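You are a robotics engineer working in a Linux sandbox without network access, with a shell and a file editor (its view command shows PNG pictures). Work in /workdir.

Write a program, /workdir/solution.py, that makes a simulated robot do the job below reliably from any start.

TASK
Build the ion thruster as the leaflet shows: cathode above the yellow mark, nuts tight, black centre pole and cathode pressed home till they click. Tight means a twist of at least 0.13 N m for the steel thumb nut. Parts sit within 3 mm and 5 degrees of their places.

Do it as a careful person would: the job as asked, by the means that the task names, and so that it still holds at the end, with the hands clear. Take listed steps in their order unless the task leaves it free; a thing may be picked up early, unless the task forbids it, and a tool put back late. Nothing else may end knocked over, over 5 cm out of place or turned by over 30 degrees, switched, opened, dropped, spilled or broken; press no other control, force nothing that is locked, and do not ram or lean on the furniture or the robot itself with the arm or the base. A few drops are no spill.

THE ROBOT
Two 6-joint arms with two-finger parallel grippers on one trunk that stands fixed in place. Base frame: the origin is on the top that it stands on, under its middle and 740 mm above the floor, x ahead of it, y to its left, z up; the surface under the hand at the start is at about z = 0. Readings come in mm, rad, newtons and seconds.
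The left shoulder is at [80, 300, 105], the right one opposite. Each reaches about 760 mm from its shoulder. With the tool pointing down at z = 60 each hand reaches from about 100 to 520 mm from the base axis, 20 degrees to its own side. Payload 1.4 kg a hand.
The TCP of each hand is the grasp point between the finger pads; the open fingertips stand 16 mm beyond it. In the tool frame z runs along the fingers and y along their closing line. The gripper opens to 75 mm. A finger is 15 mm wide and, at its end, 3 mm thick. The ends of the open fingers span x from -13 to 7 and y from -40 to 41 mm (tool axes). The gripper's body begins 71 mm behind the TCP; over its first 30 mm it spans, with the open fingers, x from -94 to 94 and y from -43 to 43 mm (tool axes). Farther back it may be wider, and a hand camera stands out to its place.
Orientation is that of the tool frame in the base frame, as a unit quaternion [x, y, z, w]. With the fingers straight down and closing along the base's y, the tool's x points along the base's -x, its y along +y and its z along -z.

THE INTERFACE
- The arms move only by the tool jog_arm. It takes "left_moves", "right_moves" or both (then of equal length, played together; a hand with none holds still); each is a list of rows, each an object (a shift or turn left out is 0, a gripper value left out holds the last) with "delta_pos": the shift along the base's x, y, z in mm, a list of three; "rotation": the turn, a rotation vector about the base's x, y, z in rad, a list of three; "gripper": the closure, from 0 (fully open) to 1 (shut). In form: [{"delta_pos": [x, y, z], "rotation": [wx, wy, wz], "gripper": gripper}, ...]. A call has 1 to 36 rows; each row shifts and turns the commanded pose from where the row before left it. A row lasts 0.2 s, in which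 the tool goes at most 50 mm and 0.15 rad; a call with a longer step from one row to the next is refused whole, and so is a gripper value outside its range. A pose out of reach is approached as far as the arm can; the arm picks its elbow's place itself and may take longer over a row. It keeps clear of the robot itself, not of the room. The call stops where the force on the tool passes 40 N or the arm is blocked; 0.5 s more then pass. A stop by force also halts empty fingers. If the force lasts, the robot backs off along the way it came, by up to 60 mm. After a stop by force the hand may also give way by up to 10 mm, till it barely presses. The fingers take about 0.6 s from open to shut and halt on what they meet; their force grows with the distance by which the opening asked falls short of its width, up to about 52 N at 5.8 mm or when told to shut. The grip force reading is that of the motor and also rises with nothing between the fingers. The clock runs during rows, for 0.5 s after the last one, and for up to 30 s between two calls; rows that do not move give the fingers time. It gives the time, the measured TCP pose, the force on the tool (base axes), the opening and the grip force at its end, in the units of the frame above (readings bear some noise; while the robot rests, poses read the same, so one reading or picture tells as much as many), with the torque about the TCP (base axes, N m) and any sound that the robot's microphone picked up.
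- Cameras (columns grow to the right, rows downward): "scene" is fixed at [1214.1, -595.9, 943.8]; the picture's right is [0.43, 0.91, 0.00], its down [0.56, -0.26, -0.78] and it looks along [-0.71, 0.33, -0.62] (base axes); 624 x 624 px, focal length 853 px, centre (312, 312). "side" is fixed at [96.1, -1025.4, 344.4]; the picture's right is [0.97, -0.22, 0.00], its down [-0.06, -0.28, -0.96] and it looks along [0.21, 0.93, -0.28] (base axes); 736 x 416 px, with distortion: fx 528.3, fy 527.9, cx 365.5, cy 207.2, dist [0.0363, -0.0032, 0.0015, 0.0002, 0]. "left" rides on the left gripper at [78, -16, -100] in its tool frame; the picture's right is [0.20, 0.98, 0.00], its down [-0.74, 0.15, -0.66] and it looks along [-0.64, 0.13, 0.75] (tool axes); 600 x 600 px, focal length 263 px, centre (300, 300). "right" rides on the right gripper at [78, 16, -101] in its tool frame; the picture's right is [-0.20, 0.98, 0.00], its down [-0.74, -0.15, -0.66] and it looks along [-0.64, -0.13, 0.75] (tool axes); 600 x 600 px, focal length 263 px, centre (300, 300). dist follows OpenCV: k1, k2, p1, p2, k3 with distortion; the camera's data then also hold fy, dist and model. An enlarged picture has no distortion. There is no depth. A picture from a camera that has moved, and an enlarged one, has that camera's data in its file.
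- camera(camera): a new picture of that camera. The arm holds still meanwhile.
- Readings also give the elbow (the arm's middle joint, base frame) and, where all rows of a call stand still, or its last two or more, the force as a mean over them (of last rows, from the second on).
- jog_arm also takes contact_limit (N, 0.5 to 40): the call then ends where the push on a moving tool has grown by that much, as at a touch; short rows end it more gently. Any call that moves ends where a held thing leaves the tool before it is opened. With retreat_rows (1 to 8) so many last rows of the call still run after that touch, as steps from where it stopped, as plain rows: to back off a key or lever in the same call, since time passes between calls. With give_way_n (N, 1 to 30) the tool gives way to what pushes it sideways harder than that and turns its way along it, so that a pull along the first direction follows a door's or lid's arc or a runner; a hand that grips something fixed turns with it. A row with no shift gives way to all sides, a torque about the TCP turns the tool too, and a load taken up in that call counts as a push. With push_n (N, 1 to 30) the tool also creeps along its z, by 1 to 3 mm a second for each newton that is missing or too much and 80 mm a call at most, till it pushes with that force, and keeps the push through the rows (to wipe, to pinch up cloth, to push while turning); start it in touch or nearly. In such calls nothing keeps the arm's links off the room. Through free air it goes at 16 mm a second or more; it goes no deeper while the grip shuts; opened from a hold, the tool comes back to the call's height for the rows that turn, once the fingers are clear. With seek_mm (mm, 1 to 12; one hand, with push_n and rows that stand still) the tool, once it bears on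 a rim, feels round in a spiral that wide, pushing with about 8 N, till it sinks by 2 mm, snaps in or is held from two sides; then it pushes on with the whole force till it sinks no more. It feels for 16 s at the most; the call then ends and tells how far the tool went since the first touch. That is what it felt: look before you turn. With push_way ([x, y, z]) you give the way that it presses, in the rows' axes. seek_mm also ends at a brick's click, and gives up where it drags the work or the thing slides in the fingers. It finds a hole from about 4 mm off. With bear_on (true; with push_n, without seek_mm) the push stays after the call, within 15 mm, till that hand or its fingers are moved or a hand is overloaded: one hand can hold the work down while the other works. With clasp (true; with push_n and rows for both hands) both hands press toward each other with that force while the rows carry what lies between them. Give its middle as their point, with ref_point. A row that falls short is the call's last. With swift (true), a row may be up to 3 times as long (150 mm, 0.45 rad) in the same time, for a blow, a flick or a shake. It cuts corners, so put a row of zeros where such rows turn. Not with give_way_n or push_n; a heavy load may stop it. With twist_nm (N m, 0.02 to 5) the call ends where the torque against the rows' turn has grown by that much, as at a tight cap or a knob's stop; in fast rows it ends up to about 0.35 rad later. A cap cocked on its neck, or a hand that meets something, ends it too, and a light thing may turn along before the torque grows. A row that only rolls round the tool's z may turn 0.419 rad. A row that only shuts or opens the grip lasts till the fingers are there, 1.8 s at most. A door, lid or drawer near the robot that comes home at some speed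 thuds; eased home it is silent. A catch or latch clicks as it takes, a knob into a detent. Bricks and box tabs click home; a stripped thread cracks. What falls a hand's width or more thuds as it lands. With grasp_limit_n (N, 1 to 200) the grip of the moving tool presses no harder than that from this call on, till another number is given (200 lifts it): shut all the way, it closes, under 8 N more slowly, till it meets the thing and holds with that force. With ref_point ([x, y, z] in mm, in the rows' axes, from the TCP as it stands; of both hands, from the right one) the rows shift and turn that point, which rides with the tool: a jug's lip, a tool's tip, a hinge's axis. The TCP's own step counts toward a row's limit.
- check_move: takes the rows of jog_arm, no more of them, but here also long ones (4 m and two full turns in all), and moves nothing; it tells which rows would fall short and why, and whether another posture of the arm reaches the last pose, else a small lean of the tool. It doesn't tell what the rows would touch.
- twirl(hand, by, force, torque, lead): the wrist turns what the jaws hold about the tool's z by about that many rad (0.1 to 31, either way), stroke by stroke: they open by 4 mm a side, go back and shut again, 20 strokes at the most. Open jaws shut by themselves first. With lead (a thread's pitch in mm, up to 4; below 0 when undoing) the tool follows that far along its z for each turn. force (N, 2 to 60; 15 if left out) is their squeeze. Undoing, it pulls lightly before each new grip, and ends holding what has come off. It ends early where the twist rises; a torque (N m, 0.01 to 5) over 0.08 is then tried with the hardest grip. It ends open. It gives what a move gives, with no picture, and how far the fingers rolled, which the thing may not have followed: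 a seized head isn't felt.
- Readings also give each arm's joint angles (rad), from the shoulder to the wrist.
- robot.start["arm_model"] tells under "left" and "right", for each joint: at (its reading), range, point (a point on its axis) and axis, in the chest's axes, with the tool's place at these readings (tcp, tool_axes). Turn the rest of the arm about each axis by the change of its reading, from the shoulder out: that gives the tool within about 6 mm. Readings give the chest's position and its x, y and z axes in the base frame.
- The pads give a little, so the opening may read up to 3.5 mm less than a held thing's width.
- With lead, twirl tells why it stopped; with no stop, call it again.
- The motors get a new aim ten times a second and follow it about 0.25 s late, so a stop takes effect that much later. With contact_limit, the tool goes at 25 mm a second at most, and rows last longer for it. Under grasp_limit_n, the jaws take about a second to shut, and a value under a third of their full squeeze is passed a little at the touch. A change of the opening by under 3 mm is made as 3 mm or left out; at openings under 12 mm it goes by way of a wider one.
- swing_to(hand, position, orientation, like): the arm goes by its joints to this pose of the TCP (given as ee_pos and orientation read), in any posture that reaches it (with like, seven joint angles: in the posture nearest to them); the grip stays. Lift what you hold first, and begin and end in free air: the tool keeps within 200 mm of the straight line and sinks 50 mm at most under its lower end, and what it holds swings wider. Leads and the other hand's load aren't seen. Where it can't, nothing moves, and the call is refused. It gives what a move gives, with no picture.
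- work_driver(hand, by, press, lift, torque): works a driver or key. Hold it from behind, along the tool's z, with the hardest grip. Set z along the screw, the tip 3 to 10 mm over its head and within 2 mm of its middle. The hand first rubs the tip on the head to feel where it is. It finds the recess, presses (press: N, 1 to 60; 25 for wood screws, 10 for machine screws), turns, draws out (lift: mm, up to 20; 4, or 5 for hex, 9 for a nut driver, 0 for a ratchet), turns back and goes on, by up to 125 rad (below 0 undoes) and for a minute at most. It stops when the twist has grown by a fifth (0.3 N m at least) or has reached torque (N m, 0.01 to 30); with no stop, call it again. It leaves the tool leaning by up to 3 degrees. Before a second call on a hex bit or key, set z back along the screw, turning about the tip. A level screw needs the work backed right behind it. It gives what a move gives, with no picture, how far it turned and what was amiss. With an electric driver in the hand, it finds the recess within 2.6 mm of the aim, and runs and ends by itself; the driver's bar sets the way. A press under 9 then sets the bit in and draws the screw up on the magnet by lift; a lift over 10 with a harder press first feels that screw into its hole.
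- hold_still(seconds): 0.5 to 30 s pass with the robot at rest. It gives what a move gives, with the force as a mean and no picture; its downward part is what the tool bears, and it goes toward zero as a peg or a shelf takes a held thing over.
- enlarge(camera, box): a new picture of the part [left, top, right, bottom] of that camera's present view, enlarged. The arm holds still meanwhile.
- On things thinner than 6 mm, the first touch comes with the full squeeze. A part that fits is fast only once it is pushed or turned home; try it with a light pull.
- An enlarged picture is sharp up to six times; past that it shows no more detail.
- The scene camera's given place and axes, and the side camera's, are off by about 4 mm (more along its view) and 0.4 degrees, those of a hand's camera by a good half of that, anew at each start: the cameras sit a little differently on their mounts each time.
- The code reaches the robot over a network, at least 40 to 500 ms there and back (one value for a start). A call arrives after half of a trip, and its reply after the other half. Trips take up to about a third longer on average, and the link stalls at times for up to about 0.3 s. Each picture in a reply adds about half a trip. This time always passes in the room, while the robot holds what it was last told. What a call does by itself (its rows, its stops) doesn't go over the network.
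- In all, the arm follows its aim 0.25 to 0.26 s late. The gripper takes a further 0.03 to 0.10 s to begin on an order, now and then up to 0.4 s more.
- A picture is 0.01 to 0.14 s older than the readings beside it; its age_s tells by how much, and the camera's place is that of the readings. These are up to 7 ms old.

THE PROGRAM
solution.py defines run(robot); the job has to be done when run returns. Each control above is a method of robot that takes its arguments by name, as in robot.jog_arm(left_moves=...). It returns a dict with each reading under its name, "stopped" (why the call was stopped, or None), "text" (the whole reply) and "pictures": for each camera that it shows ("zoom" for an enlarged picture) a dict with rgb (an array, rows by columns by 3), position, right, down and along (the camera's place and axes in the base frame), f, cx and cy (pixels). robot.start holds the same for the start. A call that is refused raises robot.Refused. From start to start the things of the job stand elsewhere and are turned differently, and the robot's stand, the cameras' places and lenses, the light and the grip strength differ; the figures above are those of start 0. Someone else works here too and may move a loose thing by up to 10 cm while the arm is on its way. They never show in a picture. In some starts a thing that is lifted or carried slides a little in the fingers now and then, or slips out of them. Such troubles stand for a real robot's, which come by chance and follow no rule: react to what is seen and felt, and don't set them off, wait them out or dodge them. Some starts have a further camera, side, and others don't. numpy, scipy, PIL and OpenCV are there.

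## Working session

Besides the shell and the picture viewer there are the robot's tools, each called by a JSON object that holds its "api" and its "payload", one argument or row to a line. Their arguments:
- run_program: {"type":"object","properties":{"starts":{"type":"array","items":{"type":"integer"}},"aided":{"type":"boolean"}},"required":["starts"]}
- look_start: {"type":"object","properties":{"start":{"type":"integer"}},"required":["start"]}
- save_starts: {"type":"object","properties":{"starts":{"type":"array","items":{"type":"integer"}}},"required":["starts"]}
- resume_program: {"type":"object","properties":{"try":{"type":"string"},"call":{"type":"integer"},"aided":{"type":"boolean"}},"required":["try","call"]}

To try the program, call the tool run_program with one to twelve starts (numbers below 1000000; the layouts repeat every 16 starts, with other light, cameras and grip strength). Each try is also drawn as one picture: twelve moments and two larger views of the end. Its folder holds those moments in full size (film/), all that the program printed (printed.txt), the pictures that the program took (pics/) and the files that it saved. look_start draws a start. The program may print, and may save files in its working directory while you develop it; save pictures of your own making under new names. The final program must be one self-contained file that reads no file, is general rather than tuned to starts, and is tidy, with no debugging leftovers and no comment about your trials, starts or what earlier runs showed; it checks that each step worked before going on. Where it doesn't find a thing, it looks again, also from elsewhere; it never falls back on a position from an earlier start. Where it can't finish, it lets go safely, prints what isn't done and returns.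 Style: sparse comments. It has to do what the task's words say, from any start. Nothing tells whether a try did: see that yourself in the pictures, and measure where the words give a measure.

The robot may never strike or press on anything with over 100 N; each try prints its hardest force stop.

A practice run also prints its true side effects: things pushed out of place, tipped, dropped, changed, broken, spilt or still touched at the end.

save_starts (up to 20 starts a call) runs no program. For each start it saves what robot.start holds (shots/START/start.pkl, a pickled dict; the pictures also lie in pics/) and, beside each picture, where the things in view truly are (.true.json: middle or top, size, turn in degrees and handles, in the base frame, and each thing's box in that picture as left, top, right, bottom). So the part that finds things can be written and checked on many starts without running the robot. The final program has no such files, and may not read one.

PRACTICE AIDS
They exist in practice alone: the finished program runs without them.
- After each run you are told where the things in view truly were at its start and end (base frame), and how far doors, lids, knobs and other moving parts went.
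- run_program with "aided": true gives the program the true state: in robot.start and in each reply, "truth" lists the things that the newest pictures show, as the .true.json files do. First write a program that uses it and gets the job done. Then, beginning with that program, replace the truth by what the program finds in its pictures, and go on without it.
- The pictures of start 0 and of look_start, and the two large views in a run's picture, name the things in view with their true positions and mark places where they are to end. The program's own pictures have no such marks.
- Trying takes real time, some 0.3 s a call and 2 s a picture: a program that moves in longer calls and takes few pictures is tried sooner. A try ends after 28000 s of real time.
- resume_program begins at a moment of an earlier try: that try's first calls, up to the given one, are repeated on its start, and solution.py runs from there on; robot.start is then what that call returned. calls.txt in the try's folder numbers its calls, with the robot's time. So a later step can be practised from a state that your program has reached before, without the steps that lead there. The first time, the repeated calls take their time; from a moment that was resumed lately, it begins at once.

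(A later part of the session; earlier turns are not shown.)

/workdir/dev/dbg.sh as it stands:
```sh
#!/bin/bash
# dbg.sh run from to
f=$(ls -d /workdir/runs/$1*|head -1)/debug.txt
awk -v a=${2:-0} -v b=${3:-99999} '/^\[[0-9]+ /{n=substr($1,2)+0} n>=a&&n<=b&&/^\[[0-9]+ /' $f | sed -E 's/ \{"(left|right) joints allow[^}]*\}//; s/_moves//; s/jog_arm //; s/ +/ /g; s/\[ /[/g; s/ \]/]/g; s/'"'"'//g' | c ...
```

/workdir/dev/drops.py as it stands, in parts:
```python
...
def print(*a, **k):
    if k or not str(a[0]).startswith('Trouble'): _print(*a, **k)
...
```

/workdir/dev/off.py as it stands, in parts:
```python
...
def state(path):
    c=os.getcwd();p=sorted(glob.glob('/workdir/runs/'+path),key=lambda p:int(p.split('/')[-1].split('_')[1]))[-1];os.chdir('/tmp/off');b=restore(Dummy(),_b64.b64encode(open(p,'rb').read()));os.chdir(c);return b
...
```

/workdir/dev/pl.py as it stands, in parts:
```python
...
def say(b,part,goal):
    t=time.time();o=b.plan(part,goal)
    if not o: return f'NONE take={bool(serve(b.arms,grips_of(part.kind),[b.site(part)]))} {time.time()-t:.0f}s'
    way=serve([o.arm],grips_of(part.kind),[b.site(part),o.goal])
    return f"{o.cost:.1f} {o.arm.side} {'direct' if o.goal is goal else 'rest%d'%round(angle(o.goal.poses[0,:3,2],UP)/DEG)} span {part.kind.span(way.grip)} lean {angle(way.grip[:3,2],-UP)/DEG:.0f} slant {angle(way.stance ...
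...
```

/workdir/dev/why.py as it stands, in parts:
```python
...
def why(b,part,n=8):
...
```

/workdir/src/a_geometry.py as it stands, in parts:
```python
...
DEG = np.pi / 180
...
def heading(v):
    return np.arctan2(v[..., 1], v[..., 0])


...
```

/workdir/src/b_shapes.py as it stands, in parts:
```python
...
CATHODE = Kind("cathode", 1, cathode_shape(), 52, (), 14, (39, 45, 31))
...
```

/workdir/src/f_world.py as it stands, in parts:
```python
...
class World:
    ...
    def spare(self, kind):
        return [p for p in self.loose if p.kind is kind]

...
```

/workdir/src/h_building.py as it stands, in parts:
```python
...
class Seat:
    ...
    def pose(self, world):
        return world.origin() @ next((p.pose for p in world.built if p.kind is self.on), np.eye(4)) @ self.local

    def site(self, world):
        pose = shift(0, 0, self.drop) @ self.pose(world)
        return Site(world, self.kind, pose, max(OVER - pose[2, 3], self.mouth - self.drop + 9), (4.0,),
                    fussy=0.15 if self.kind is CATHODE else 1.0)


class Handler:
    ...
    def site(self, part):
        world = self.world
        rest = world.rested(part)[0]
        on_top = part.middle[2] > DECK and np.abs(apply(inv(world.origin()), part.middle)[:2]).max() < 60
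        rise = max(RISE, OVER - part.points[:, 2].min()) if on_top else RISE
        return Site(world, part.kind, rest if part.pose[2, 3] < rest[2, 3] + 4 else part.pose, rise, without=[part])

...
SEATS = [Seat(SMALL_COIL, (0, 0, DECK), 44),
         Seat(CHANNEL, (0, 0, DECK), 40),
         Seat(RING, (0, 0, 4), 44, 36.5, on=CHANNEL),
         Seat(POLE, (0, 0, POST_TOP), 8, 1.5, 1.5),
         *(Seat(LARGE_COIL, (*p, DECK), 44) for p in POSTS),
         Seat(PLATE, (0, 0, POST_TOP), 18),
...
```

{"api": "run_program", "payload": {
  "starts": [17,18,20,25,27,16,19,21,22,23,24,26]
}}

```text
start 17: the program ran to its end; ended at 1146 s after 761 calls; force stops 0; side effects: none; picture: runs/026_start17/film.png
truly, at the start (base frame, mm): small coil middle [235.0, 80.0, 23.0], turned -32.0 degrees; ceramic channel middle [418.0, -337.0, 28.0], turned -68.0 degrees; anode ring middle [542.0, -281.0, 13.0], turned -68.0 degrees; large coil middle [171.0, 120.0, 26.0], turned -32.0 degrees; large coil middle [298.0, 40.0, 26.0], turned -32.0 degrees; large coil middle [241.0, 165.0, 26.0], turned -32.0 degrees; large coil middle [309.0, 122.0, 26.0], turned -32.0 degrees; pole plate middle [571.0, -402.0, 16.0], turned -68.0 degrees; steel thumb nut middle [127.0, 56.0, 12.0], turned -32.0 degrees; steel thumb nut middle [171.0, 28.0, 12.0], turned -32.0 degrees; steel thumb nut middle [215.0, 0.0, 12.0], turned -32.0 degrees; steel thumb nut middle [259.0, -28.0, 12.0], turned -32.0 degrees; centre pole middle [445.0, -415.0, 12.0], turned -68.0 degrees; hollow cathode middle [622.0, -289.0, 12.0], turned -14.0 degrees; blue kit tray middle [508.0, -379.0, 6.0], turned -68.0 degrees; cathode holder middle [470.0, -478.0, 16.0], turned -68.0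 degrees
truly, at the end (base frame, mm): small coil middle [392.0, -139.0, 57.0], turned -72.0 degrees; ceramic channel middle [392.0, -139.0, 62.0], turned -37.0 degrees; anode ring middle [392.0, -139.0, 51.0], turned -37.0 degrees; large coil middle [388.0, -192.0, 60.0], turned -31.0 degrees; large coil middle [446.0, -143.0, 60.0], turned -63.0 degrees; large coil middle [338.0, -136.0, 60.0], turned -82.0 degrees; large coil middle [396.0, -86.0, 60.0], turned -42.0 degrees; pole plate middle [392.0, -139.0, 94.0], turned -49.0 degrees; steel thumb nut middle [388.0, -193.0, 94.0], turned -109.0 degrees; steel thumb nut middle [338.0, -135.0, 94.0], turned -86.0 degrees; steel thumb nut middle [396.0, -85.0, 94.0], turned -72.0 degrees; steel thumb nut middle [445.0, -143.0, 94.0], turned -62.0 degrees; centre pole middle [392.0, -139.0, 90.0], turned -27.0 degrees; hollow cathode middle [648.0, -296.0, 8.0], turned 171.0 degrees; cathode holder middle [470.0, -478.0, 16.0], turned -68.0 degrees; blue kit tray middle [508.0, -379.0, 6.0], turned -68.0 degrees
Trouble: the anode ring is not where it was
Trouble: the cathode can't be reached
Trouble: the cathode can't be reached
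Trouble: the cathode can't be reached
Trouble: the cathode can't be reached
Trouble: the cathode can't be reached
Trouble: the cathode can't be reached
Trouble: the cathode can't be reached
Trouble: the cathode can't be reached
Trouble: the cathode can't be reached
Trouble: the cathode can't be reached
Trouble: the cathode can't be reached
Trouble: the cathode can't be reached
FAILED True

start 18: the program ran to its end; ended at 1280 s after 690 calls; force stops 0; side effects: none; picture: runs/026_start18/film.png
truly, at the start (base frame, mm): small coil middle [245.0, -69.0, 23.0], turned -66.0 degrees; ceramic channel middle [366.0, -485.0, 28.0], turned -83.0 degrees; anode ring middle [501.0, -461.0, 13.0], turned -83.0 degrees; large coil middle [215.0, 0.0, 26.0], turned -66.0 degrees; large coil middle [275.0, -137.0, 26.0], turned -66.0 degrees; large coil middle [297.0, -2.0, 26.0], turned -66.0 degrees; large coil middle [330.0, -75.0, 26.0], turned -66.0 degrees; pole plate middle [498.0, -586.0, 16.0], turned -83.0 degrees; steel thumb nut middle [142.0, -29.0, 12.0], turned -66.0 degrees; steel thumb nut middle [163.0, -76.0, 12.0], turned -66.0 degrees; steel thumb nut middle [184.0, -124.0, 12.0], turned -66.0 degrees; steel thumb nut middle [205.0, -171.0, 12.0], turned -66.0 degrees; centre pole middle [373.0, -567.0, 12.0], turned -83.0 degrees; hollow cathode middle [366.0, -653.0, 12.0], turned 49.0 degrees; cathode holder middle [383.0, -633.0, 16.0], turned -83.0 degrees; blue kit tray middle [443.0, -548.0, 6.0], turned -83.0 degrees
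truly, at the end (base frame, mm): small coil middle [371.0, -285.0, 57.0], turned -112.0 degrees; ceramic channel middle [371.0, -285.0, 62.0], turned -48.0 degrees; anode ring middle [371.0, -284.0, 51.0], turned -58.0 degrees; large coil middle [336.0, -326.0, 60.0], turned -82.0 degrees; large coil middle [412.0, -319.0, 60.0], turned -112.0 degrees; large coil middle [330.0, -250.0, 60.0], turned -152.0 degrees; large coil middle [405.0, -244.0, 60.0], turned -92.0 degrees; pole plate middle [370.0, -285.0, 94.0], turned -85.0 degrees; steel thumb nut middle [336.0, -326.0, 94.0], turned -157.0 degrees; steel thumb nut middle [330.0, -250.0, 94.0], turned -139.0 degrees; steel thumb nut middle [406.0, -244.0, 94.0], turned -124.0 degrees; steel thumb nut middle [412.0, -320.0, 94.0], turned -115.0 degrees; centre pole middle [371.0, -285.0, 90.0], turned -39.0 degrees; hollow cathode middle [374.0, -324.0, 116.0], turned 19.0 degrees; cathode holder middle [393.0, -625.0, 16.0], turned -93.0 degrees; blue kit tray middle [443.0, -547.0, 6.0], turned -83.0 degrees
DONE True

start 20: the program ran to its end; ended at 1103 s after 690 calls; force stops 0; side effects: none; picture: runs/026_start20/film.png
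truly, at the start (base frame, mm): small coil middle [414.0, 78.0, 23.0], turned -100.0 degrees; ceramic channel middle [333.0, -326.0, 28.0], turned -118.0 degrees; anode ring middle [457.0, -384.0, 13.0], turned -118.0 degrees; large coil middle [427.0, 152.0, 26.0], turned -100.0 degrees; large coil middle [401.0, 4.0, 26.0], turned -100.0 degrees; large coil middle [495.0, 104.0, 26.0], turned -100.0 degrees; large coil middle [481.0, 25.0, 26.0], turned -100.0 degrees; pole plate middle [383.0, -484.0, 16.0], turned -118.0 degrees; steel thumb nut middle [351.0, 168.0, 12.0], turned -100.0 degrees; steel thumb nut middle [342.0, 117.0, 12.0], turned -100.0 degrees; steel thumb nut middle [333.0, 66.0, 12.0], turned -100.0 degrees; steel thumb nut middle [323.0, 15.0, 12.0], turned -100.0 degrees; centre pole middle [292.0, -397.0, 12.0], turned -118.0 degrees; hollow cathode middle [426.0, -337.0, 15.0], turned -116.0 degrees; blue kit tray middle [360.0, -421.0, 6.0], turned -118.0 degrees; cathode holder middle [260.0, -457.0, 16.0], turned -118.0 degrees
truly, at the end (base frame, mm): small coil middle [372.0, -147.0, 57.0], turned -122.0 degrees; ceramic channel middle [372.0, -147.0, 62.0], turned -90.0 degrees; anode ring middle [372.0, -147.0, 51.0], turned -160.0 degrees; large coil middle [334.0, -184.0, 60.0], turned 178.0 degrees; large coil middle [409.0, -186.0, 60.0], turned -152.0 degrees; large coil middle [336.0, -108.0, 60.0], turned -133.0 degrees; large coil middle [412.0, -111.0, 60.0], turned -113.0 degrees; pole plate middle [372.0, -147.0, 94.0], turned -92.0 degrees; steel thumb nut middle [333.0, -184.0, 94.0], turned -176.0 degrees; steel thumb nut middle [336.0, -108.0, 94.0], turned -140.0 degrees; steel thumb nut middle [412.0,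 -111.0, 94.0], turned -143.0 degrees; steel thumb nut middle [409.0, -187.0, 94.0], turned -134.0 degrees; centre pole middle [373.0, -147.0, 90.0], turned -70.0 degrees; hollow cathode middle [371.0, -187.0, 116.0], turned -91.0 degrees; cathode holder middle [260.0, -457.0, 16.0], turned -118.0 degrees; blue kit tray middle [360.0, -421.0, 6.0], turned -118.0 degrees
DONE True

start 25: the program ran to its end; ended at 1333 s after 723 calls; force stops 0; side effects: none; picture: runs/026_start25/film.png
truly, at the start (base frame, mm): small coil middle [319.0, 196.0, 23.0], turned -87.0 degrees; ceramic channel middle [247.0, -230.0, 28.0], turned -90.0 degrees; anode ring middle [383.0, -224.0, 13.0], turned -90.0 degrees; large coil middle [316.0, 271.0, 26.0], turned -87.0 degrees; large coil middle [322.0, 121.0, 26.0], turned -87.0 degrees; large coil middle [392.0, 239.0, 26.0], turned -87.0 degrees; large coil middle [396.0, 159.0, 26.0], turned -87.0 degrees; pole plate middle [365.0, -347.0, 16.0], turned -90.0 degrees; steel thumb nut middle [238.0, 270.0, 12.0], turned -87.0 degrees; steel thumb nut middle [240.0, 218.0, 12.0], turned -87.0 degrees; steel thumb nut middle [242.0, 166.0, 12.0], turned -87.0 degrees; steel thumb nut middle [245.0, 114.0, 12.0], turned -87.0 degrees; centre pole middle [243.0, -312.0, 12.0], turned -90.0 degrees; hollow cathode middle [364.0, -158.0, 17.0], turned 100.0 degrees; blue kit tray middle [315.0, -302.0, 6.0], turned -90.0 degrees; black kit tray middle [319.0, 196.0, 6.0], turned -87.0 degrees
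truly, at the end (base frame, mm): small coil middle [315.0, -53.0, 57.0], turned -116.0 degrees; ceramic channel middle [315.0, -53.0, 62.0], turned -68.0 degrees; anode ring middle [315.0, -53.0, 51.0], turned -57.0 degrees; large coil middle [279.0, -92.0, 60.0], turned 165.0 degrees; large coil middle [354.0, -89.0, 60.0], turned -155.0 degrees; large coil middle [276.0, -16.0, 60.0], turned -135.0 degrees; large coil middle [352.0, -13.0, 60.0], turned -165.0 degrees; pole plate middle [315.0, -52.0, 94.0], turned -88.0 degrees; steel thumb nut middle [279.0, -92.0, 94.0], turned -179.0 degrees; steel thumb nut middle [276.0, -16.0, 94.0], turned -144.0 degrees; steel thumb nut middle [352.0, -13.0, 94.0], turned -114.0 degrees; steel thumb nut middle [355.0, -89.0, 94.0], turned 18.0 degrees; centre pole middle [315.0, -53.0, 90.0], turned -48.0 degrees; hollow cathode middle [316.0, -92.0, 116.0], turned -128.0 degrees; cathode holder middle [242.0, -380.0, 16.0], turned -90.0 degrees; blue kit tray middle [315.0, -302.0, 6.0], turned -90.0 degrees
DONE True

start 27: the program ran to its end; ended at 1064 s after 708 calls; force stops 0; side effects: none; picture: runs/026_start27/film.png
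truly, at the start (base frame, mm): small coil middle [305.0, 36.0, 23.0], turned -118.0 degrees; ceramic channel middle [223.0, -414.0, 28.0], turned -111.0 degrees; anode ring middle [352.0, -457.0, 13.0], turned -111.0 degrees; large coil middle [341.0, 102.0, 26.0], turned -118.0 degrees; large coil middle [269.0, -30.0, 26.0], turned -118.0 degrees; large coil middle [390.0, 36.0, 26.0], turned -118.0 degrees; large coil middle [352.0, -35.0, 26.0], turned -118.0 degrees; pole plate middle [291.0, -566.0, 16.0], turned -111.0 degrees; steel thumb nut middle [273.0, 142.0, 12.0], turned -118.0 degrees; steel thumb nut middle [249.0, 96.0, 12.0], turned -118.0 degrees; steel thumb nut middle [224.0, 50.0, 12.0], turned -118.0 degrees; steel thumb nut middle [199.0, 4.0, 12.0], turned -118.0 degrees; centre pole middle [190.0, -489.0, 12.0], turned -111.0 degrees; hollow cathode middle [369.0, -501.0, 12.0], turned 161.0 degrees; cathode holder middle [165.0, -552.0, 16.0], turned -111.0 degrees; blue kit tray middle [261.0, -505.0, 6.0], turned -111.0 degrees
truly, at the end (base frame, mm): small coil middle [334.0, -236.0, 57.0], turned -150.0 degrees; ceramic channel middle [334.0, -236.0, 62.0], turned -64.0 degrees; anode ring middle [334.0, -235.0, 51.0], turned -74.0 degrees; large coil middle [295.0, -273.0, 60.0], turned -151.0 degrees; large coil middle [374.0, -200.0, 60.0], turned -149.0 degrees; large coil middle [298.0, -196.0, 60.0], turned 169.0 degrees; large coil middle [370.0, -276.0, 60.0], turned -164.0 degrees; pole plate middle [334.0, -236.0, 94.0], turned -93.0 degrees; steel thumb nut middle [295.0, -272.0, 94.0], turned 177.0 degrees; steel thumb nut middle [298.0, -196.0, 94.0], turned -175.0 degrees; steel thumb nut middle [374.0, -200.0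, 94.0], turned 175.0 degrees; steel thumb nut middle [371.0, -276.0, 94.0], turned 178.0 degrees; centre pole middle [334.0, -236.0, 90.0], turned -44.0 degrees; hollow cathode middle [332.0, -275.0, 116.0], turned -24.0 degrees; cathode holder middle [165.0, -551.0, 16.0], turned -111.0 degrees; blue kit tray middle [261.0, -504.0, 6.0], turned -111.0 degrees
Trouble: the cathode slipped out of the fingers
Trouble: the cathode slipped out of the fingers
DONE True

start 16: the program ran to its end; ended at 1348 s after 693 calls; force stops 0; side effects: none; picture: runs/026_start16/film.png
truly, at the start (base frame, mm): small coil middle [337.0, 168.0, 23.0], turned -63.0 degrees; ceramic channel middle [196.0, -317.0, 28.0], turned -86.0 degrees; anode ring middle [332.0, -302.0, 13.0], turned -86.0 degrees; large coil middle [303.0, 235.0, 26.0], turned -63.0 degrees; large coil middle [371.0, 101.0, 26.0], turned -63.0 degrees; large coil middle [386.0, 237.0, 26.0], turned -63.0 degrees; large coil middle [422.0, 166.0, 26.0], turned -63.0 degrees; pole plate middle [322.0, -426.0, 16.0], turned -86.0 degrees; steel thumb nut middle [232.0, 203.0, 12.0], turned -63.0 degrees; steel thumb nut middle [256.0, 156.0, 12.0], turned -63.0 degrees; steel thumb nut middle [279.0, 110.0, 12.0], turned -63.0 degrees; steel thumb nut middle [302.0, 63.0, 12.0], turned -63.0 degrees; centre pole middle [198.0, -399.0, 12.0], turned -86.0 degrees; hollow cathode middle [299.0, -542.0, 8.0], turned -25.0 degrees; black kit tray middle [337.0, 168.0, 6.0], turned -63.0 degrees; blue kit tray middle [269.0, -384.0, 6.0], turned -86.0 degrees
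truly, at the end (base frame, mm): small coil middle [347.0, -106.0, 57.0], turned -92.0 degrees; ceramic channel middle [347.0, -106.0, 62.0], turned 115.0 degrees; anode ring middle [348.0, -106.0, 51.0], turned -56.0 degrees; large coil middle [308.0, -68.0, 60.0], turned -103.0 degrees; large coil middle [386.0, -143.0, 60.0], turned -133.0 degrees; large coil middle [310.0, -144.0, 60.0], turned -153.0 degrees; large coil middle [385.0, -67.0, 60.0], turned 118.0 degrees; pole plate middle [347.0, -106.0, 94.0], turned -89.0 degrees; steel thumb nut middle [310.0, -144.0, 94.0], turned -115.0 degrees; steel thumb nut middle [309.0, -68.0, 94.0], turned -98.0 degrees; steel thumb nut middle [385.0, -67.0, 94.0], turned -97.0 degrees; steel thumb nut middle [386.0, -143.0, 94.0], turned -104.0 degrees; centre pole middle [347.0, -105.0, 90.0], turned -15.0 degrees; hollow cathode middle [347.0, -145.0, 116.0], turned 143.0 degrees; cathode holder middle [202.0, -467.0, 16.0], turned -86.0 degrees; blue kit tray middle [269.0, -384.0, 6.0], turned -86.0 degrees
DONE True

start 19: the program ran to its end; ended at 1357 s after 776 calls; force stops 0; side effects: none; picture: runs/026_start19/film.png
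truly, at the start (base frame, mm): small coil middle [406.0, 188.0, 23.0], turned -92.0 degrees; ceramic channel middle [240.0, -222.0, 28.0], turned -97.0 degrees; anode ring middle [375.0, -233.0, 13.0], turned -97.0 degrees; large coil middle [409.0, 263.0, 26.0], turned -92.0 degrees; large coil middle [403.0, 113.0, 26.0], turned -92.0 degrees; large coil middle [483.0, 225.0, 26.0], turned -92.0 degrees; large coil middle [479.0, 145.0, 26.0], turned -92.0 degrees; pole plate middle [343.0, -352.0, 16.0], turned -97.0 degrees; steel thumb nut middle [331.0, 270.0, 12.0], turned -92.0 degrees; steel thumb nut middle [329.0, 218.0, 12.0], turned -92.0 degrees; steel thumb nut middle [327.0, 166.0, 12.0], turned -92.0 degrees; steel thumb nut middle [325.0, 114.0, 12.0], turned -92.0 degrees; centre pole middle [226.0, -303.0, 12.0], turned -97.0 degrees; hollow cathode middle [272.0, -137.0, 8.0], turned -82.0 degrees; blue kit tray middle [298.0, -302.0, 6.0], turned -97.0 degrees; black kit tray middle [406.0, 188.0, 6.0], turned -92.0 degrees
truly, at the end (base frame, mm): small coil middle [357.0, -49.0, 57.0], turned -127.0 degrees; ceramic channel middle [357.0, -49.0, 62.0], turned -82.0 degrees; anode ring middle [357.0, -49.0, 51.0], turned -72.0 degrees; large coil middle [316.0, -83.0, 60.0], turned 33.0 degrees; large coil middle [392.0, -90.0, 60.0], turned -117.0 degrees; large coil middle [322.0, -8.0, 60.0], turned -127.0 degrees; large coil middle [398.0, -14.0, 60.0], turned -87.0 degrees; pole plate middle [357.0, -49.0, 94.0], turned -95.0 degrees; steel thumb nut middle [316.0, -84.0, 94.0], turned -172.0 degrees; steel thumb nut middle [322.0, -8.0, 94.0], turned 123.0 degrees; steel thumb nut middle [398.0, -14.0, 94.0], turned -139.0 degrees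; steel thumb nut middle [392.0, -90.0, 94.0], turned -125.0 degrees; centre pole middle [357.0, -49.0, 90.0], turned -42.0 degrees; hollow cathode middle [353.0, -88.0, 116.0], turned -20.0 degrees; cathode holder middle [218.0, -371.0, 16.0], turned -97.0 degrees; blue kit tray middle [298.0, -302.0, 6.0], turned -97.0 degrees
DONE True

start 21: the program ran to its end; ended at 1287 s after 760 calls; force stops 0; side effects: none; picture: runs/026_start21/film.png
truly, at the start (base frame, mm): small coil middle [312.0, 240.0, 23.0], turned -90.0 degrees; anode ring middle [383.0, -228.0, 13.0], turned -99.0 degrees; large coil middle [312.0, 315.0, 26.0], turned -90.0 degrees; large coil middle [313.0, 165.0, 26.0], turned -90.0 degrees; large coil middle [387.0, 280.0, 26.0], turned -90.0 degrees; large coil middle [388.0, 200.0, 26.0], turned -90.0 degrees; pole plate middle [346.0, -347.0, 16.0], turned -99.0 degrees; steel thumb nut middle [234.0, 317.0, 12.0], turned -90.0 degrees; steel thumb nut middle [234.0, 265.0, 12.0], turned -90.0 degrees; steel thumb nut middle [235.0, 213.0, 12.0], turned -90.0 degrees; steel thumb nut middle [235.0, 161.0, 12.0], turned -90.0 degrees; centre pole middle [231.0, -293.0, 12.0], turned -99.0 degrees; hollow cathode middle [187.0, -77.0, 8.0], turned 112.0 degrees; blue kit tray middle [303.0, -294.0, 6.0], turned -99.0 degrees; black kit tray middle [312.0, 240.0, 6.0], turned -90.0 degrees; cathode holder middle [220.0, -360.0, 16.0], turned -99.0 degrees
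truly, at the end (base frame, mm): small coil middle [331.0, -18.0, 57.0], turned -121.0 degrees; ceramic channel middle [331.0, -18.0, 62.0], turned -80.0 degrees; anode ring middle [331.0, -19.0, 51.0], turned -71.0 degrees; large coil middle [292.0, -55.0, 60.0], turned 169.0 degrees; large coil middle [368.0, -57.0, 60.0], turned -111.0 degrees; large coil middle [294.0, 21.0, 60.0], turned -131.0 degrees; large coil middle [370.0, 19.0, 60.0], turned -74.0 degrees; pole plate middle [331.0, -18.0, 94.0], turned -92.0 degrees; steel thumb nut middle [292.0, -55.0, 94.0], turned 144.0 degrees; steel thumb nut middle [294.0, 21.0, 94.0], turned -164.0 degrees; steel thumb nut middle [370.0, 19.0, 94.0], turned -142.0 degrees; steel thumb nut middle [368.0, -57.0, 94.0], turned -122.0 degrees; centre pole middle [331.0, -18.0, 90.0], turned -70.0 degrees; hollow cathode middle [330.0, -58.0, 116.0], turned -152.0 degrees; cathode holder middle [220.0, -360.0, 16.0], turned -99.0 degrees; blue kit tray middle [303.0, -294.0, 6.0], turned -99.0 degrees
Trouble: the large coil slipped out of the fingers
DONE True

start 22: the program ran to its end; ended at 1308 s after 853 calls; force stops 0; side effects: none; picture: runs/026_start22/film.png
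truly, at the start (base frame, mm): small coil middle [363.0, 59.0, 23.0], turned -97.0 degrees; ceramic channel middle [267.0, -377.0, 28.0], turned -80.0 degrees; anode ring middle [400.0, -348.0, 13.0], turned -80.0 degrees; large coil middle [371.0, 133.0, 26.0], turned -97.0 degrees; large coil middle [354.0, -16.0, 26.0], turned -97.0 degrees; large coil middle [442.0, 90.0, 26.0], turned -97.0 degrees; large coil middle [432.0, 10.0, 26.0], turned -97.0 degrees; pole plate middle [403.0, -472.0, 16.0], turned -80.0 degrees; steel thumb nut middle [294.0, 145.0, 12.0], turned -97.0 degrees; steel thumb nut middle [288.0, 93.0, 12.0], turned -97.0 degrees; steel thumb nut middle [282.0, 42.0, 12.0], turned -97.0 degrees; steel thumb nut middle [276.0, -10.0, 12.0], turned -97.0 degrees; centre pole middle [277.0, -458.0, 12.0], turned -80.0 degrees; hollow cathode middle [143.0, -378.0, 8.0], turned -8.0 degrees; blue kit tray middle [346.0, -436.0, 6.0], turned -80.0 degrees; leaflet middle [642.0, -216.0, 133.0], turned -96.0 degrees
truly, at the end (base frame, mm): small coil middle [326.0, -154.0, 57.0], turned -118.0 degrees; ceramic channel middle [326.0, -154.0, 62.0], turned -33.0 degrees; anode ring middle [325.0, -155.0, 51.0], turned -43.0 degrees; large coil middle [286.0, -191.0, 60.0], turned -119.0 degrees; large coil middle [361.0, -194.0, 60.0], turned -150.0 degrees; large coil middle [289.0, -115.0, 60.0], turned -129.0 degrees; large coil middle [365.0, -118.0, 60.0], turned -109.0 degrees; pole plate middle [326.0, -155.0, 94.0], turned -93.0 degrees; steel thumb nut middle [286.0, -191.0, 94.0], turned -148.0 degrees; steel thumb nut middle [289.0, -115.0, 94.0], turned -138.0 degrees; steel thumb nut middle [365.0, -119.0, 94.0], turned -134.0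 degrees; steel thumb nut middle [362.0, -194.0, 94.0], turned -130.0 degrees; centre pole middle [326.0, -155.0, 90.0], turned -22.0 degrees; hollow cathode middle [324.0, -195.0, 116.0], turned -111.0 degrees; cathode holder middle [288.0, -525.0, 16.0], turned -80.0 degrees; blue kit tray middle [346.0, -436.0, 6.0], turned -80.0 degrees
Trouble: the small coil is not where it was
Trouble: the cathode is not in its place
Trouble: a pose is out of reach
Trouble: a pose is out of reach
Trouble: a pose is out of reach
DONE True

start 23: the program ran to its end; ended at 1366 s after 767 calls; force stops 0; side effects: none; picture: runs/026_start23/film.png
truly, at the start (base frame, mm): small coil middle [431.0, 211.0, 23.0], turned -95.0 degrees; ceramic channel middle [366.0, -257.0, 28.0], turned -78.0 degrees; anode ring middle [498.0, -224.0, 13.0], turned -78.0 degrees; large coil middle [437.0, 286.0, 26.0], turned -95.0 degrees; large coil middle [425.0, 136.0, 26.0], turned -95.0 degrees; large coil middle [509.0, 245.0, 26.0], turned -95.0 degrees; large coil middle [502.0, 165.0, 26.0], turned -95.0 degrees; pole plate middle [505.0, -348.0, 16.0], turned -78.0 degrees; steel thumb nut middle [359.0, 295.0, 12.0], turned -95.0 degrees; steel thumb nut middle [355.0, 243.0, 12.0], turned -95.0 degrees; steel thumb nut middle [351.0, 192.0, 12.0], turned -95.0 degrees; steel thumb nut middle [347.0, 140.0, 12.0], turned -95.0 degrees; centre pole middle [378.0, -338.0, 12.0], turned -78.0 degrees; hollow cathode middle [236.0, -218.0, 8.0], turned -109.0 degrees; blue kit tray middle [447.0, -314.0, 6.0], turned -78.0 degrees; black kit tray middle [431.0, 211.0, 6.0], turned -95.0 degrees
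truly, at the end (base frame, mm): small coil middle [395.0, -56.0, 57.0], turned -133.0 degrees; ceramic channel middle [395.0, -56.0, 62.0], turned -42.0 degrees; anode ring middle [395.0, -56.0, 51.0], turned -126.0 degrees; large coil middle [358.0, -95.0, 60.0], turned 167.0 degrees; large coil middle [435.0, -92.0, 60.0], turned -172.0 degrees; large coil middle [355.0, -19.0, 60.0], turned -132.0 degrees; large coil middle [432.0, -16.0, 60.0], turned 106.0 degrees; pole plate middle [395.0, -56.0, 94.0], turned -87.0 degrees; steel thumb nut middle [359.0, -95.0, 94.0], turned -157.0 degrees; steel thumb nut middle [356.0, -20.0, 94.0], turned -150.0 degrees; steel thumb nut middle [431.0, -16.0, 94.0], turned -131.0 degrees; steel thumb nut middle [435.0, -92.0, 94.0], turned -145.0 degrees; centre pole middle [395.0, -56.0, 90.0], turned -36.0 degrees; hollow cathode middle [397.0, -96.0, 116.0], turned -106.0 degrees; cathode holder middle [392.0, -405.0, 16.0], turned -78.0 degrees; blue kit tray middle [447.0, -314.0, 6.0], turned -78.0 degrees
Trouble: the ceramic channel is not where it was
DONE True

start 24: the program ran to its end; ended at 1287 s after 840 calls; force stops 0; side effects: none; picture: runs/026_start24/film.png
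truly, at the start (base frame, mm): small coil middle [290.0, 224.0, 23.0], turned -79.0 degrees; ceramic channel middle [256.0, -286.0, 28.0], turned -64.0 degrees; anode ring middle [375.0, -220.0, 13.0], turned -64.0 degrees; large coil middle [276.0, 298.0, 26.0], turned -79.0 degrees; large coil middle [303.0, 150.0, 26.0], turned -79.0 degrees; large coil middle [356.0, 277.0, 26.0], turned -79.0 degrees; large coil middle [371.0, 198.0, 26.0], turned -79.0 degrees; pole plate middle [413.0, -339.0, 16.0], turned -64.0 degrees; steel thumb nut middle [199.0, 287.0, 12.0], turned -79.0 degrees; steel thumb nut middle [208.0, 235.0, 12.0], turned -79.0 degrees; steel thumb nut middle [218.0, 184.0, 12.0], turned -79.0 degrees; steel thumb nut middle [227.0, 133.0, 12.0], turned -79.0 degrees; centre pole middle [288.0, -361.0, 12.0], turned -64.0 degrees; hollow cathode middle [177.0, -94.0, 8.0], turned -168.0 degrees; blue kit tray middle [348.0, -320.0, 6.0], turned -64.0 degrees; black kit tray middle [290.0, 224.0, 6.0], turned -79.0 degrees
truly, at the end (base frame, mm): small coil middle [357.0, -51.0, 57.0], turned -113.0 degrees; ceramic channel middle [356.0, -51.0, 62.0], turned -27.0 degrees; anode ring middle [356.0, -51.0, 51.0], turned -137.0 degrees; large coil middle [317.0, -87.0, 60.0], turned 177.0 degrees; large coil middle [393.0, -92.0, 60.0], turned -153.0 degrees; large coil middle [321.0, -11.0, 60.0], turned -123.0 degrees; large coil middle [397.0, -16.0, 60.0], turned -63.0 degrees; pole plate middle [357.0, -51.0, 94.0], turned -93.0 degrees; steel thumb nut middle [317.0, -87.0, 94.0], turned 136.0 degrees; steel thumb nut middle [321.0, -12.0, 94.0], turned -147.0 degrees; steel thumb nut middle [397.0, -16.0, 94.0], turned -128.0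 degrees; steel thumb nut middle [393.0, -92.0, 94.0], turned -113.0 degrees; centre pole middle [357.0, -52.0, 90.0], turned -7.0 degrees; hollow cathode middle [354.0, -91.0, 116.0], turned -143.0 degrees; cathode holder middle [318.0, -422.0, 16.0], turned -64.0 degrees; blue kit tray middle [348.0, -320.0, 6.0], turned -64.0 degrees
DONE True

start 26: the program ran to its end; ended at 1160 s after 731 calls; force stops 0; side effects: none; picture: runs/026_start26/film.png
truly, at the start (base frame, mm): small coil middle [335.0, 141.0, 23.0], turned -107.0 degrees; ceramic channel middle [278.0, -336.0, 28.0], turned -113.0 degrees; anode ring middle [406.0, -384.0, 13.0], turned -113.0 degrees; large coil middle [357.0, 213.0, 26.0], turned -107.0 degrees; large coil middle [314.0, 69.0, 26.0], turned -107.0 degrees; large coil middle [418.0, 158.0, 26.0], turned -107.0 degrees; large coil middle [395.0, 81.0, 26.0], turned -107.0 degrees; pole plate middle [341.0, -490.0, 16.0], turned -113.0 degrees; steel thumb nut middle [283.0, 238.0, 12.0], turned -107.0 degrees; steel thumb nut middle [268.0, 188.0, 12.0], turned -107.0 degrees; steel thumb nut middle [253.0, 138.0, 12.0], turned -107.0 degrees; steel thumb nut middle [238.0, 89.0, 12.0], turned -107.0 degrees; centre pole middle [242.0, -410.0, 12.0], turned -113.0 degrees; hollow cathode middle [225.0, -180.0, 8.0], turned -116.0 degrees; black kit tray middle [335.0, 141.0, 6.0], turned -107.0 degrees; blue kit tray middle [313.0, -429.0, 6.0], turned -113.0 degrees
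truly, at the end (base frame, mm): small coil middle [352.0, -137.0, 57.0], turned -136.0 degrees; ceramic channel middle [351.0, -136.0, 62.0], turned -82.0 degrees; anode ring middle [351.0, -136.0, 51.0], turned -112.0 degrees; large coil middle [315.0, -176.0, 60.0], turned 154.0 degrees; large coil middle [390.0, -174.0, 60.0], turned -175.0 degrees; large coil middle [313.0, -99.0, 60.0], turned -145.0 degrees; large coil middle [389.0, -98.0, 60.0], turned -125.0 degrees; pole plate middle [351.0, -136.0, 94.0], turned -89.0 degrees; steel thumb nut middle [314.0, -176.0, 94.0], turned 170.0 degrees; steel thumb nut middle [313.0, -100.0, 94.0], turned -156.0 degrees; steel thumb nut middle [389.0, -98.0, 94.0], turned -169.0 degrees; steel thumb nut middle [390.0, -174.0, 94.0], turned -163.0 degrees; centre pole middle [352.0, -137.0, 90.0], turned -52.0 degrees; hollow cathode middle [352.0, -176.0, 116.0], turned -92.0 degrees; cathode holder middle [216.0, -472.0, 16.0], turned -113.0 degrees; blue kit tray middle [313.0, -429.0, 6.0], turned -113.0 degrees
DONE True
```

```bash
cd /workdir && grep -n "SAVED" runs/026_start17/debug.txt | tail -1; grep -E "locate ->.*cathode|tile.*cathode@" runs/026_start17/debug.txt | head -5 | cut -c1-200; cat dev/why.py; cat > dev/t.py <<'EOF'
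from pl import *
from why import why
b=state('026_start17/state*s13*');w=b.world
for p in w.spare(CATHODE):
    print(p.middle,p.pose[:3,2],say(b,p,SEATS[-1].site(w))); why(b,p)
print([ (t.pose[:3,3],heading(t.pose[:,0])/DEG) for t in w.trays+w.easels])
EOF
cd dev && python t.py
```

```text
1178:[699 1785s] SAVED 699 s13
[91 348s] tile 90 cathode ['cathode@[ 627. -286.   11.] 0.92 tilt 103']
[704 1796s] tile 703 cathode ['cathode@[ 650. -296.    8.] 0.89 tilt 92']
[704 1796s] locate -> [cathode@[ 650. -296.    8.]]
[709 1804s] tile 708 cathode ['cathode@[ 649. -294.    8.] 0.89 tilt 92']
[709 1804s] locate -> [cathode@[ 649. -294.    8.]]
from pl import *
def why(b,part,n=8):
    site=b.site(part);G=grips_of(part.kind);print(part.middle,'axis',part.pose[:3,2],[(getattr(o,'kind',o.shape).__dict__.get('name','?'),o.middle.round()) for o in site.obstacles if norm(o.middle-part.middle)<200])
    for arm in b.arms:
        B=site.bounds(arm,G);print(arm.side,np.isfinite(B).sum());rows=[]
        for i in np.argsort(B.ravel())[:300]:
            k,s=divmod(i,B.shape[1])
            if not np.isfinite(B[k,s]): break
            tool=site.poses[s]@G[k];q=arm.joints(tool)[None];gap=part.kind.span(G[k])+7
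            way=arm.joints(shift(0,0,np.linspace(0,30,4))@tool);arc=between([way[-1],lifted(arm,way[-1],site.height)],.07)
            c=[[clearance(arm,qq,gap,[o]) for o in site.obstacles] for qq in (q,np.vstack([way[1:],arc[1:]]))]
            rows.append((np.min(c),B[k,s],k//60,LEANS[k%60]/DEG,angle(tool[:3,2],-UP)/DEG,np.min(c,1),[site.obstacles[j].middle.round() for j in np.argmin(c,1)],q[0]))
        for r in sorted(rows,key=lambda r:-r[0])[:n]: print(*[round(x,1) if isinstance(x,float) else x for x in r])
if __name__=='__main__':
    for s in map(int,sys.argv[1:]):
        b,seat=upto(s,CATHODE);why(b,b.world.spare(CATHODE)[0],4)
[(array([ 516., -380.,    0.]), np.float64(22.0)), (array([236.,  80.,   0.]), np.float64(58.00000000000001)), (array([652.,  48.,   0.]), np.float64(-50.00000000000001))]
```

```bash
cd /workdir && n=$(grep "SAVED" runs/026_start22/debug.txt | grep s13 | cut -d' ' -f4); dev/dbg.sh 026_start22 $n 9999 220 | grep -vE "\] (mount|fetch|recover|search|relays|locate [a-z])" | cut -c1-175 | head -120
```

```text
[719 1785s] fit sight_thruster measure thruster 0.77/561 [0.37 -0.52 -0.44 -0.03 0.03 -0.04] at [324.4 -155. -0.4] f=1196
[719 1785s] fit g examine thumb nut 0.81/196 [-0.18 -0.58 0.87 -0.05 0.03 -0.] at [284.7 -190.8 86.9] f=1196
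[719 1785s] examine -> True
[719 1785s] SAVED 719 s13
[719 1785s] install seat cathode[39.5 0. 8.]
[719 1785s] locate -> [cathode@[144. -381. 6.]]
[719 1785s] plan cathode@[144. -381. 6.] site[323. -195. 92.]
[719 1795s] plan -> opt(cost=4.56 arm=right above=[-0.58 -0.27 2.38 1.34 0.21 1.29] part=cathode@[144. -381. 6.] goal=site[323. -195. 92.])
[720 1811s] {right: 13} [170. -389.1 153.6] F [1.1 0.9 0.5] M [0.01 0.05 -0.04] gap 26.5 0.1 
[721 1812s] fit recheck match cathode 0.53/207 [1.93 -3.76 6.02 -5.86 -0.54 -0.08] at [133.4 -399.1 7.1] f=263
[722 1813s] fit inspect match cathode 0.85/207 [0.41 0.31 5.75 -0.22 0.48 -0.] at [137.4 -400.7 6.9] f=1338
[722 1813s] scan 1.6s + [] - []
[722 1814s] grasp right cathode@[146. -376. 7.] [11.9 0. 40.3 -0. -96. -0.] opt(cost=2.98 above=[-0.55 -0.27 2.38 1.35 0.19 1.31] gap=17.00)
[723 1819s] {right: 17} [156.5 -347. 144.3] F [0. -0.6 0.7] M [-0.03 0.04 0.04] gap 26.5 0.2 
[724 1821s] {right: 1} [157. -347.9 144.1] F [-0.1 0.3 -0.3] M [-0.02 0.01 0.01] gap 16.6 0.0 
[725 1824s] {right: 13} [152.8 -345.2 54.4] F [1. 0.9 0.3] M [0.04 0. -0.01] gap 16.6 0.0 
[726 1825s] fit inspect match cathode 0.84/167 [-2.18 -2.21 -2.49 0.22 -0.01 0.] at [134.2 -402.6 7.1] f=1385
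[727 1827s] {right: 3, contact_limit: 12} [150.3 -347.5 31.3] F [0.4 0.1 -0.7] M [-0.04 -0.04 0.] gap 16.6 0.0 
[728 1828s] fit inspect match cathode 0.85/153 [0.11 -0.24 0.18 0.22 0.01 0.] at [134.1 -402.5 7.7] f=1462
[729 1830s] {right: 1, contact_limit: 12} [149.5 -346. 25.] F [0.1 -0.4 8.] M [-0.07 -0.13 -0.03] gap 16.3 0.1 
[730 1832s] {right: 1, grasp_limit_n: 50} [149.6 -346. 24.9] F [0.1 -0.3 4.2] M [-0.09 -0.02 0.01] gap 12.4 54.1 
[731 1834s] {right: 3} [150. -346. 52.3] F [0.8 -0.4 -1.] M [0. -0.08 -0.04] gap 12.4 54.5 
[732 1836s] {right: 1} [150.3 -346. 55.4] F [-0.4 -0.1 -0.4] M [0.01 0.02 0.] gap 12.4 53.5 
[732 1836s] bring right .
[733 1853s] {right: 34} [311.3 -195. 229.9] F [-1. 0.5 -0.6] M [-0.01 -0.02 0.] gap 12.4 53.7 
[734 1854s] fit bring check_hold cathode 0.93/101 [-0.46 -0.31 0.22 -0.46 0.58 -0.03] at [307.5 -192.1 192.4] f=1273
[734 1854s] bring -> opt(cost=1.75 above=[-0.27 0.27 2.24 1.09 -1.44 1.17] gap=22.00)
[735 1858s] {right: 5} [339.8 -199.2 155.3] F [-1.5 0.4 -0.3] M [0.02 -0.02 -0.03] gap 12.4 53.9 
[735 1858s] insert
[736 1861s] {right: 2, contact_limit: 12} [340.6 -203.7 151.] F [-0.9 0.2 -0.4] M [0.03 0.08 0.01] gap 12.4 53.6 
[737 1863s] {right: 1, contact_limit: 12} [340.8 -202. 149.7] F [0.1 -1.3 1.1] M [-0.06 0.01 0.02] gap 12.4 53.7 
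[738 1865s] fit sight_thruster measure thruster 0.09/641 [3.6 5.06 -4.11 0.39 -0.25 -0.08] at [329.9 -158.5 -4.1] f=918
[738 1865s] fit look check_hold cathode 0.84/100 [-0.21 0.09 -0.11 0.15 0.08 -0.05] at [323.8 -194.2 108.9] f=918
[738 1865s] MISS False [-0.05 0.13 18.92 -0.04 0.08 -0.17]
[739 1870s] {right: 2, contact_limit: 12} [342.5 -201.8 149.4] F [-0.5 1.1 0.2] M [-0.01 -0.02 -0.02] gap 12.4 53.8 
[740 1871s] fit sight_thruster measure thruster 0.08/677 [-0.14 4.46 -0.27 -0.53 -0.24 -0.57] at [329.5 -154.7 -0.3] f=918
[740 1872s] fit look check_hold cathode 0.87/101 [-0.15 -0.31 -0.02 -0.33 0.13 0.11] at [325.5 -193.9 109.1] f=918
[740 1872s] MISS False [-0.74 1.77 18.79 -0.03 0.15 -0.05]
[741 1875s] {right: 2, contact_limit: 12} [339.2 -200.7 150.1] F [0.9 -1.2 -1.1] M [0.01 0.05 0.] gap 12.4 53.8 
[742 1877s] {right: 1, contact_limit: 12} [341.1 -202. 149.6] F [-1. 0.1 1.2] M [0.01 0.02 -0.04] gap 12.4 53.7 
[743 1878s] fit sight_thruster measure thruster 0.11/639 [-0.34 -5.46 0.25 -0.01 0.25 0.26] at [319.6 -154.1 0.3] f=918
[743 1878s] fit look check_hold cathode 0.88/100 [0.12 0.31 0. 0.35 -0.12 -0.12] at [324. -194.3 108.9] f=918
[743 1878s] MISS False [-0.17 0.5 18.81 0.09 0.11 -0.16]
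[744 1882s] {right: 2, contact_limit: 12} [340.8 -203.1 149.9] F [-0.4 -0.7 3.] M [-0.02 0.05 0.02] gap 12.4 53.9 
[745 1884s] fit sight_thruster measure thruster 0.13/665 [-1.17 -4.58 0.82 -0.04 0.67 0.29] at [320.5 -153.3 0.8] f=918
[745 1884s] fit look check_hold cathode 0.91/101 [-0. -0.02 0.01 -0.03 0.01 0.01] at [323.5 -195.5 108.4] f=918
[745 1884s] MISS False [1.29 0.13 18.34 -0.14 -0.31 0.25]
[746 1888s] {right: 2, contact_limit: 12} [341.1 -202.3 149.8] F [-0.1 0.6 1.4] M [0.02 0.04 0.04] gap 12.4 53.3 
[747 1890s] fit sight_thruster measure thruster 0.09/686 [0.63 5.96 -0.02 -0.28 -0.4 0.09] at [330.9 -155.6 -0.] f=918
[747 1890s] fit look check_hold cathode 0.88/100 [0.03 0.06 0.02 0.07 -0.01 -0.02] at [324.1 -195. 108.6] f=918
[747 1890s] MISS False [0.25 0.53 18.59 0.24 -0.03 0.15]
[748 1899s] {right: 5, contact_limit: 8} [342.2 -202.3 142.1] F [1.2 -0.7 0.7] M [0.04 -0.02 -0.07] gap 12.4 53.9 
[749 1903s] {right: 2, contact_limit: 8} [343. -203.2 134.6] F [4.4 0.8 1.6] M [-0.02 -0.11 -0.04] gap 12.4 54.1 
[750 1908s] {right: 2, contact_limit: 8} [344.1 -203.2 132.1] F [8.4 2.2 2.6] M [0.1 -0.26 -0.13] gap 12.4 53.6 
[751 1912s] {right: 1} [340.1 -201.6 127.7] F [1.2 0.3 1.5] M [0.04 -0.05 -0.04] gap 22.8 1.0 
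[752 1916s] {right: 3} [336.1 -199.6 154.2] F [-1.6 1.6 0.1] M [-0.01 0.01 0.01] gap 22.5 0.0 
[753 1918s] {right: 1} [339.8 -200.9 155.6] F [-0.1 -0.3 0.2] M [-0.04 0.02 0.02] gap 22.5 0.1 
[754 1919s] {right: 1} [340.3 -201.9 158.5] F [-1.3 1.3 1.3] M [-0.06 0.03 0.] gap 22.5 0.0 
[754 1919s] examine right seat cathode[39.5 0. 8.] 1.50
[755 1921s] fit sight_thruster measure thruster 0.16/775 [-0.94 -5.61 1.8 0.11 0.77 -0.05] at [319.4 -153.5 1.8] f=1025
[755 1921s] fit g examine cathode 0.14/104 [0.58 2.15 -2.5 -1.58 0.86 -0.01] at [325.5 -195.2 89.] f=1025
[756 1927s] {right: 30} [258.8 -229.1 188.2] F [-0.5 -0.7 -2.] M [0.06 0.01 -0.01] gap 22.5 0.2 
[757 1929s] fit sight_thruster measure thruster 0.63/1081 [0.26 -0.39 -0.03 0.01 0.01 0.04] at [324.6 -154.9 -0.] f=1316
[757 1929s] fit g examine cathode 0.14/152 [1.37 -0.03 -5.08 -0.08 0.13 0.] at [323.3 -195.8 86.4] f=1316
[758 1933s] {right: 5} [223.2 -175.7 186.7] F [0.7 -0.4 -1.1] M [0.06 -0.02 0.02] gap 22.5 0.0 
[759 1935s] fit sight_thruster measure thruster 0.59/989 [0.56 1.01 0.48 0.16 0.08 -0.09] at [326. -155.3 0.5] f=1316
[759 1935s] fit g examine cathode 0.32/202 [0.95 -0.01 7.9 -0.32 2.83 -0.] at [323.3 -195.4 99.4] f=1316
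[759 1935s] examine TROUBLE the cathode is not in its place
[759 1935s] install TROUBLE the cathode is not in its place
[759 1935s] install seat cathode[39.5 0. 8.]
[760 1940s] {right: 6} [280.3 -224.5 163.6] F [0.6 0. -0.5] M [0.03 0.06 0.04] gap 22.5 0.1 
[761 1941s] {right: 1} [280.9 -225.1 163.7] F [-0.4 -0.2 -0.8] M [0.02 -0.03 -0.02] gap 75.0 0.0 
[762 1944s] fit sight_thruster measure thruster 0.75/1757 [0.38 -0.55 -0.1 -0.13 0.04 0.04] at [324.5 -155. -0.1] f=711
[763 1946s] scan 0.1s + [] - []
[765 1950s] fit inspect match cathode 0.55/122 [5.62 -0.65 9.03 -3.8 1.69 -0.02] at [370.1 -188.8 74.2] f=1579
[765 1950s] fit inspect match cathode 0.61/144 [24.44 -0.22 12.45 1.23 -19.5 -0.] at [349.3 -191.8 82.7] f=1579
[765 1950s] fit inspect match cathode 0.47/207 [15.77 1.03 -10.48 0.18 -2.3 0.02] at [368.4 -194.3 144.2] f=1579
[765 1951s] fit inspect match cathode 0.47/190 [-2.41 0.13 -12.96 0.23 4.38 0.] at [385. -191.1 137.] f=1579
[766 1953s] fit inspect match cathode 0.49/81 [-7.39 0.53 3.1 0.3 -1.95 0.03] at [360. -202.5 86.7] f=1579
[766 1954s] fit inspect match cathode 0.51/103 [-6.89 0.49 3.53 0.51 3.19 -0.01] at [359.6 -202.1 87.] f=1579
[766 1954s] fit inspect match cathode 0.19/153 [7.28 2.56 -3.38 4.05 -2.31 -0.03] at [349.6 -147.8 95.3] f=1579
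[766 1954s] fit inspect match cathode 0.24/134 [-10.35 -2.44 9.81 -0.34 5.48 0.03] at [366.3 -159.2 85.4] f=1579
[766 1954s] tile 764 cathode []
[768 1958s] fit inspect match cathode 0.42/158 [1.48 0.05 -0.12 0.01 -0.26 0.] at [321.5 -189.8 27.6] f=1579
[768 1958s] fit inspect match cathode 0.43/128 [-4.6 -0.17 -1.61 -0.33 9.31 0.] at [324.7 -187.4 22.8] f=1579
[768 1959s] fit inspect match cathode 0.24/135 [-4.4 1.97 6.13 -0.69 9.41 -0.07] at [327. -233.3 19.] f=1579
[768 1959s] fit inspect match cathode 0.24/182 [-0.43 -0.12 -13.41 -0.19 0.62 -0.] at [322.5 -252.7 20.8] f=1579
[769 1960s] fit inspect match cathode 0.42/235 [-4.63 -0.31 -5.67 -0.18 4.68 0.01] at [255.6 -182.1 24.4] f=1518
[769 1961s] fit inspect match cathode 0.45/235 [-10.66 -0.68 -5.8 -0.76 14.08 -0.] at [257.2 -183.1 18.7] f=1518
[769 1961s] fit inspect match cathode 0.46/207 [6.77 -0.99 7.53 -1.64 -2.91 -0.01] at [256.1 -139.6 30.1] f=1518
[769 1961s] fit inspect match cathode 0.45/238 [-0.78 -0.57 -0.62 -1.04 4.81 -0.01] at [258.1 -130.7 23.8] f=1518
[769 1961s] tile 767 cathode []
[771 1966s] fit inspect match cathode 0.48/35 [-21.95 1.79 -1.19 1.49 30.29 0.66] at [263.4 -152.6 5.4] f=1579
[771 1966s] fit inspect match cathode 0.35/128 [-10.52 3.29 -7.63 6.16 30.36 0.43] at [259.4 -156.7 17.3] f=1579
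[771 1966s] fit inspect match cathode 0.42/159 [4.78 0.24 2.18 2.22 5.9 -0.03] at [259.8 -205.5 6.2] f=1579
[771 1966s] fit inspect match cathode 0.44/206 [20.21 -0.67 1.44 0.82 -17.6 -0.03] at [255.5 -211. 20.] f=1579
[771 1966s] tile 770 cathode []
[773 1972s] fit inspect match cathode 0.65/65 [-1.26 0.06 -6.64 0.06 0.21 0.] at [312.1 -91.8 29.2] f=1579
[773 1972s] fit inspect match cathode 0.76/49 [-3.79 0.16 -12.69 0.16 2.32 0.] at [318.7 -92.4 29.6] f=1579
[773 1973s] fit inspect match cathode 0.45/131 [10.78 -1.57 -5.15 1.03 -3.46 0.02] at [256.9 -78.3 16.7] f=1579
[773 1973s] fit inspect match cathode 0.24/144 [12.73 -1.95 -4.34 -4.02 -2.66 -0.03] at [256.7 -79.2 18.6] f=1579
[773 1973s] tile 772 cathode []
[775 1978s] fit inspect match cathode 0.36/108 [1.17 0.31 -1.87 0.6 3.45 0.] at [256.7 -166.4 25.4] f=1579
[775 1978s] fit inspect match cathode 0.37/120 [-14.4 -0.17 -5.15 -0.19 22.28 0.] at [258.2 -150.8 22.6] f=1579
[775 1979s] fit inspect match cathode 0.38/181 [15.43 -0.15 4.94 1.98 -6.53 -0.02] at [262. -195. 0.6] f=1579
[775 1979s] fit inspect match cathode 0.38/190 [17.42 -0.24 5.57 2.02 -7.38 0.02] at [261.5 -195.9 2.4] f=1579
[775 1979s] tile 774 cathode []
[776 1982s] tile 776 cathode []
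[777 1984s] tile 777 cathode []
[778 1989s] {right: 16} [192.1 -457.6 165.1] F [-0.2 0.1 0.5] M [0.03 -0.01 0.03] gap 75.0 0.1 
[779 1996s] {left: 27} [250. -44.8 167.9] F [-1. 2. -1.8] M [0.02 0.01 -0.03] gap 36.1 0.1 
[780 1997s] {left: 1} [249.8 -44.8 168.1] F [0. 0.2 -0.4] M [0. 0.01 -0.01] gap 75.0 0.1 
[781 2000s] fit sight_thruster measure thruster 0.80/1947 [-0.15 0. 0.06 -0.07 0.05 0.07] at [325. -154.5 0.1] f=789
[782 2002s] scan 0.2s + [] - []
[784 2007s] fit inspect match cathode 0.90/35 [0.64 0.31 -8.09 0.89 0.94 -0.] at [483.7 -258.4 83.1] f=1579
[784 2007s] fit inspect match cathode 0.88/72 [0.41 1.37 3.71 2.1 0.11 0.01] at [450.8 -228. 101.3] f=1579
[785 2008s] fit inspect match cathode 0.64/191 [-1.45 0.08 -2.78 0.99 1.59 0.] at [462. -258.8 76.8] f=1579
[785 2008s] fit inspect match cathode 0.64/188 [-1.94 0.49 -3.76 1.59 1.78 -0.01] at [462.5 -259.8 76.8] f=1579
[785 2009s] fit inspect match cathode 0.48/197 [-6.39 2.08 -1.33 -1.92 1.87 -0.01] at [448.2 -217.4 108.1] f=1579
[785 2009s] fit inspect match cathode 0.43/210 [-7.4 4.39 -1.35 4.97 5.1 0.04] at [450.2 -215.9 107.5] f=1579
```

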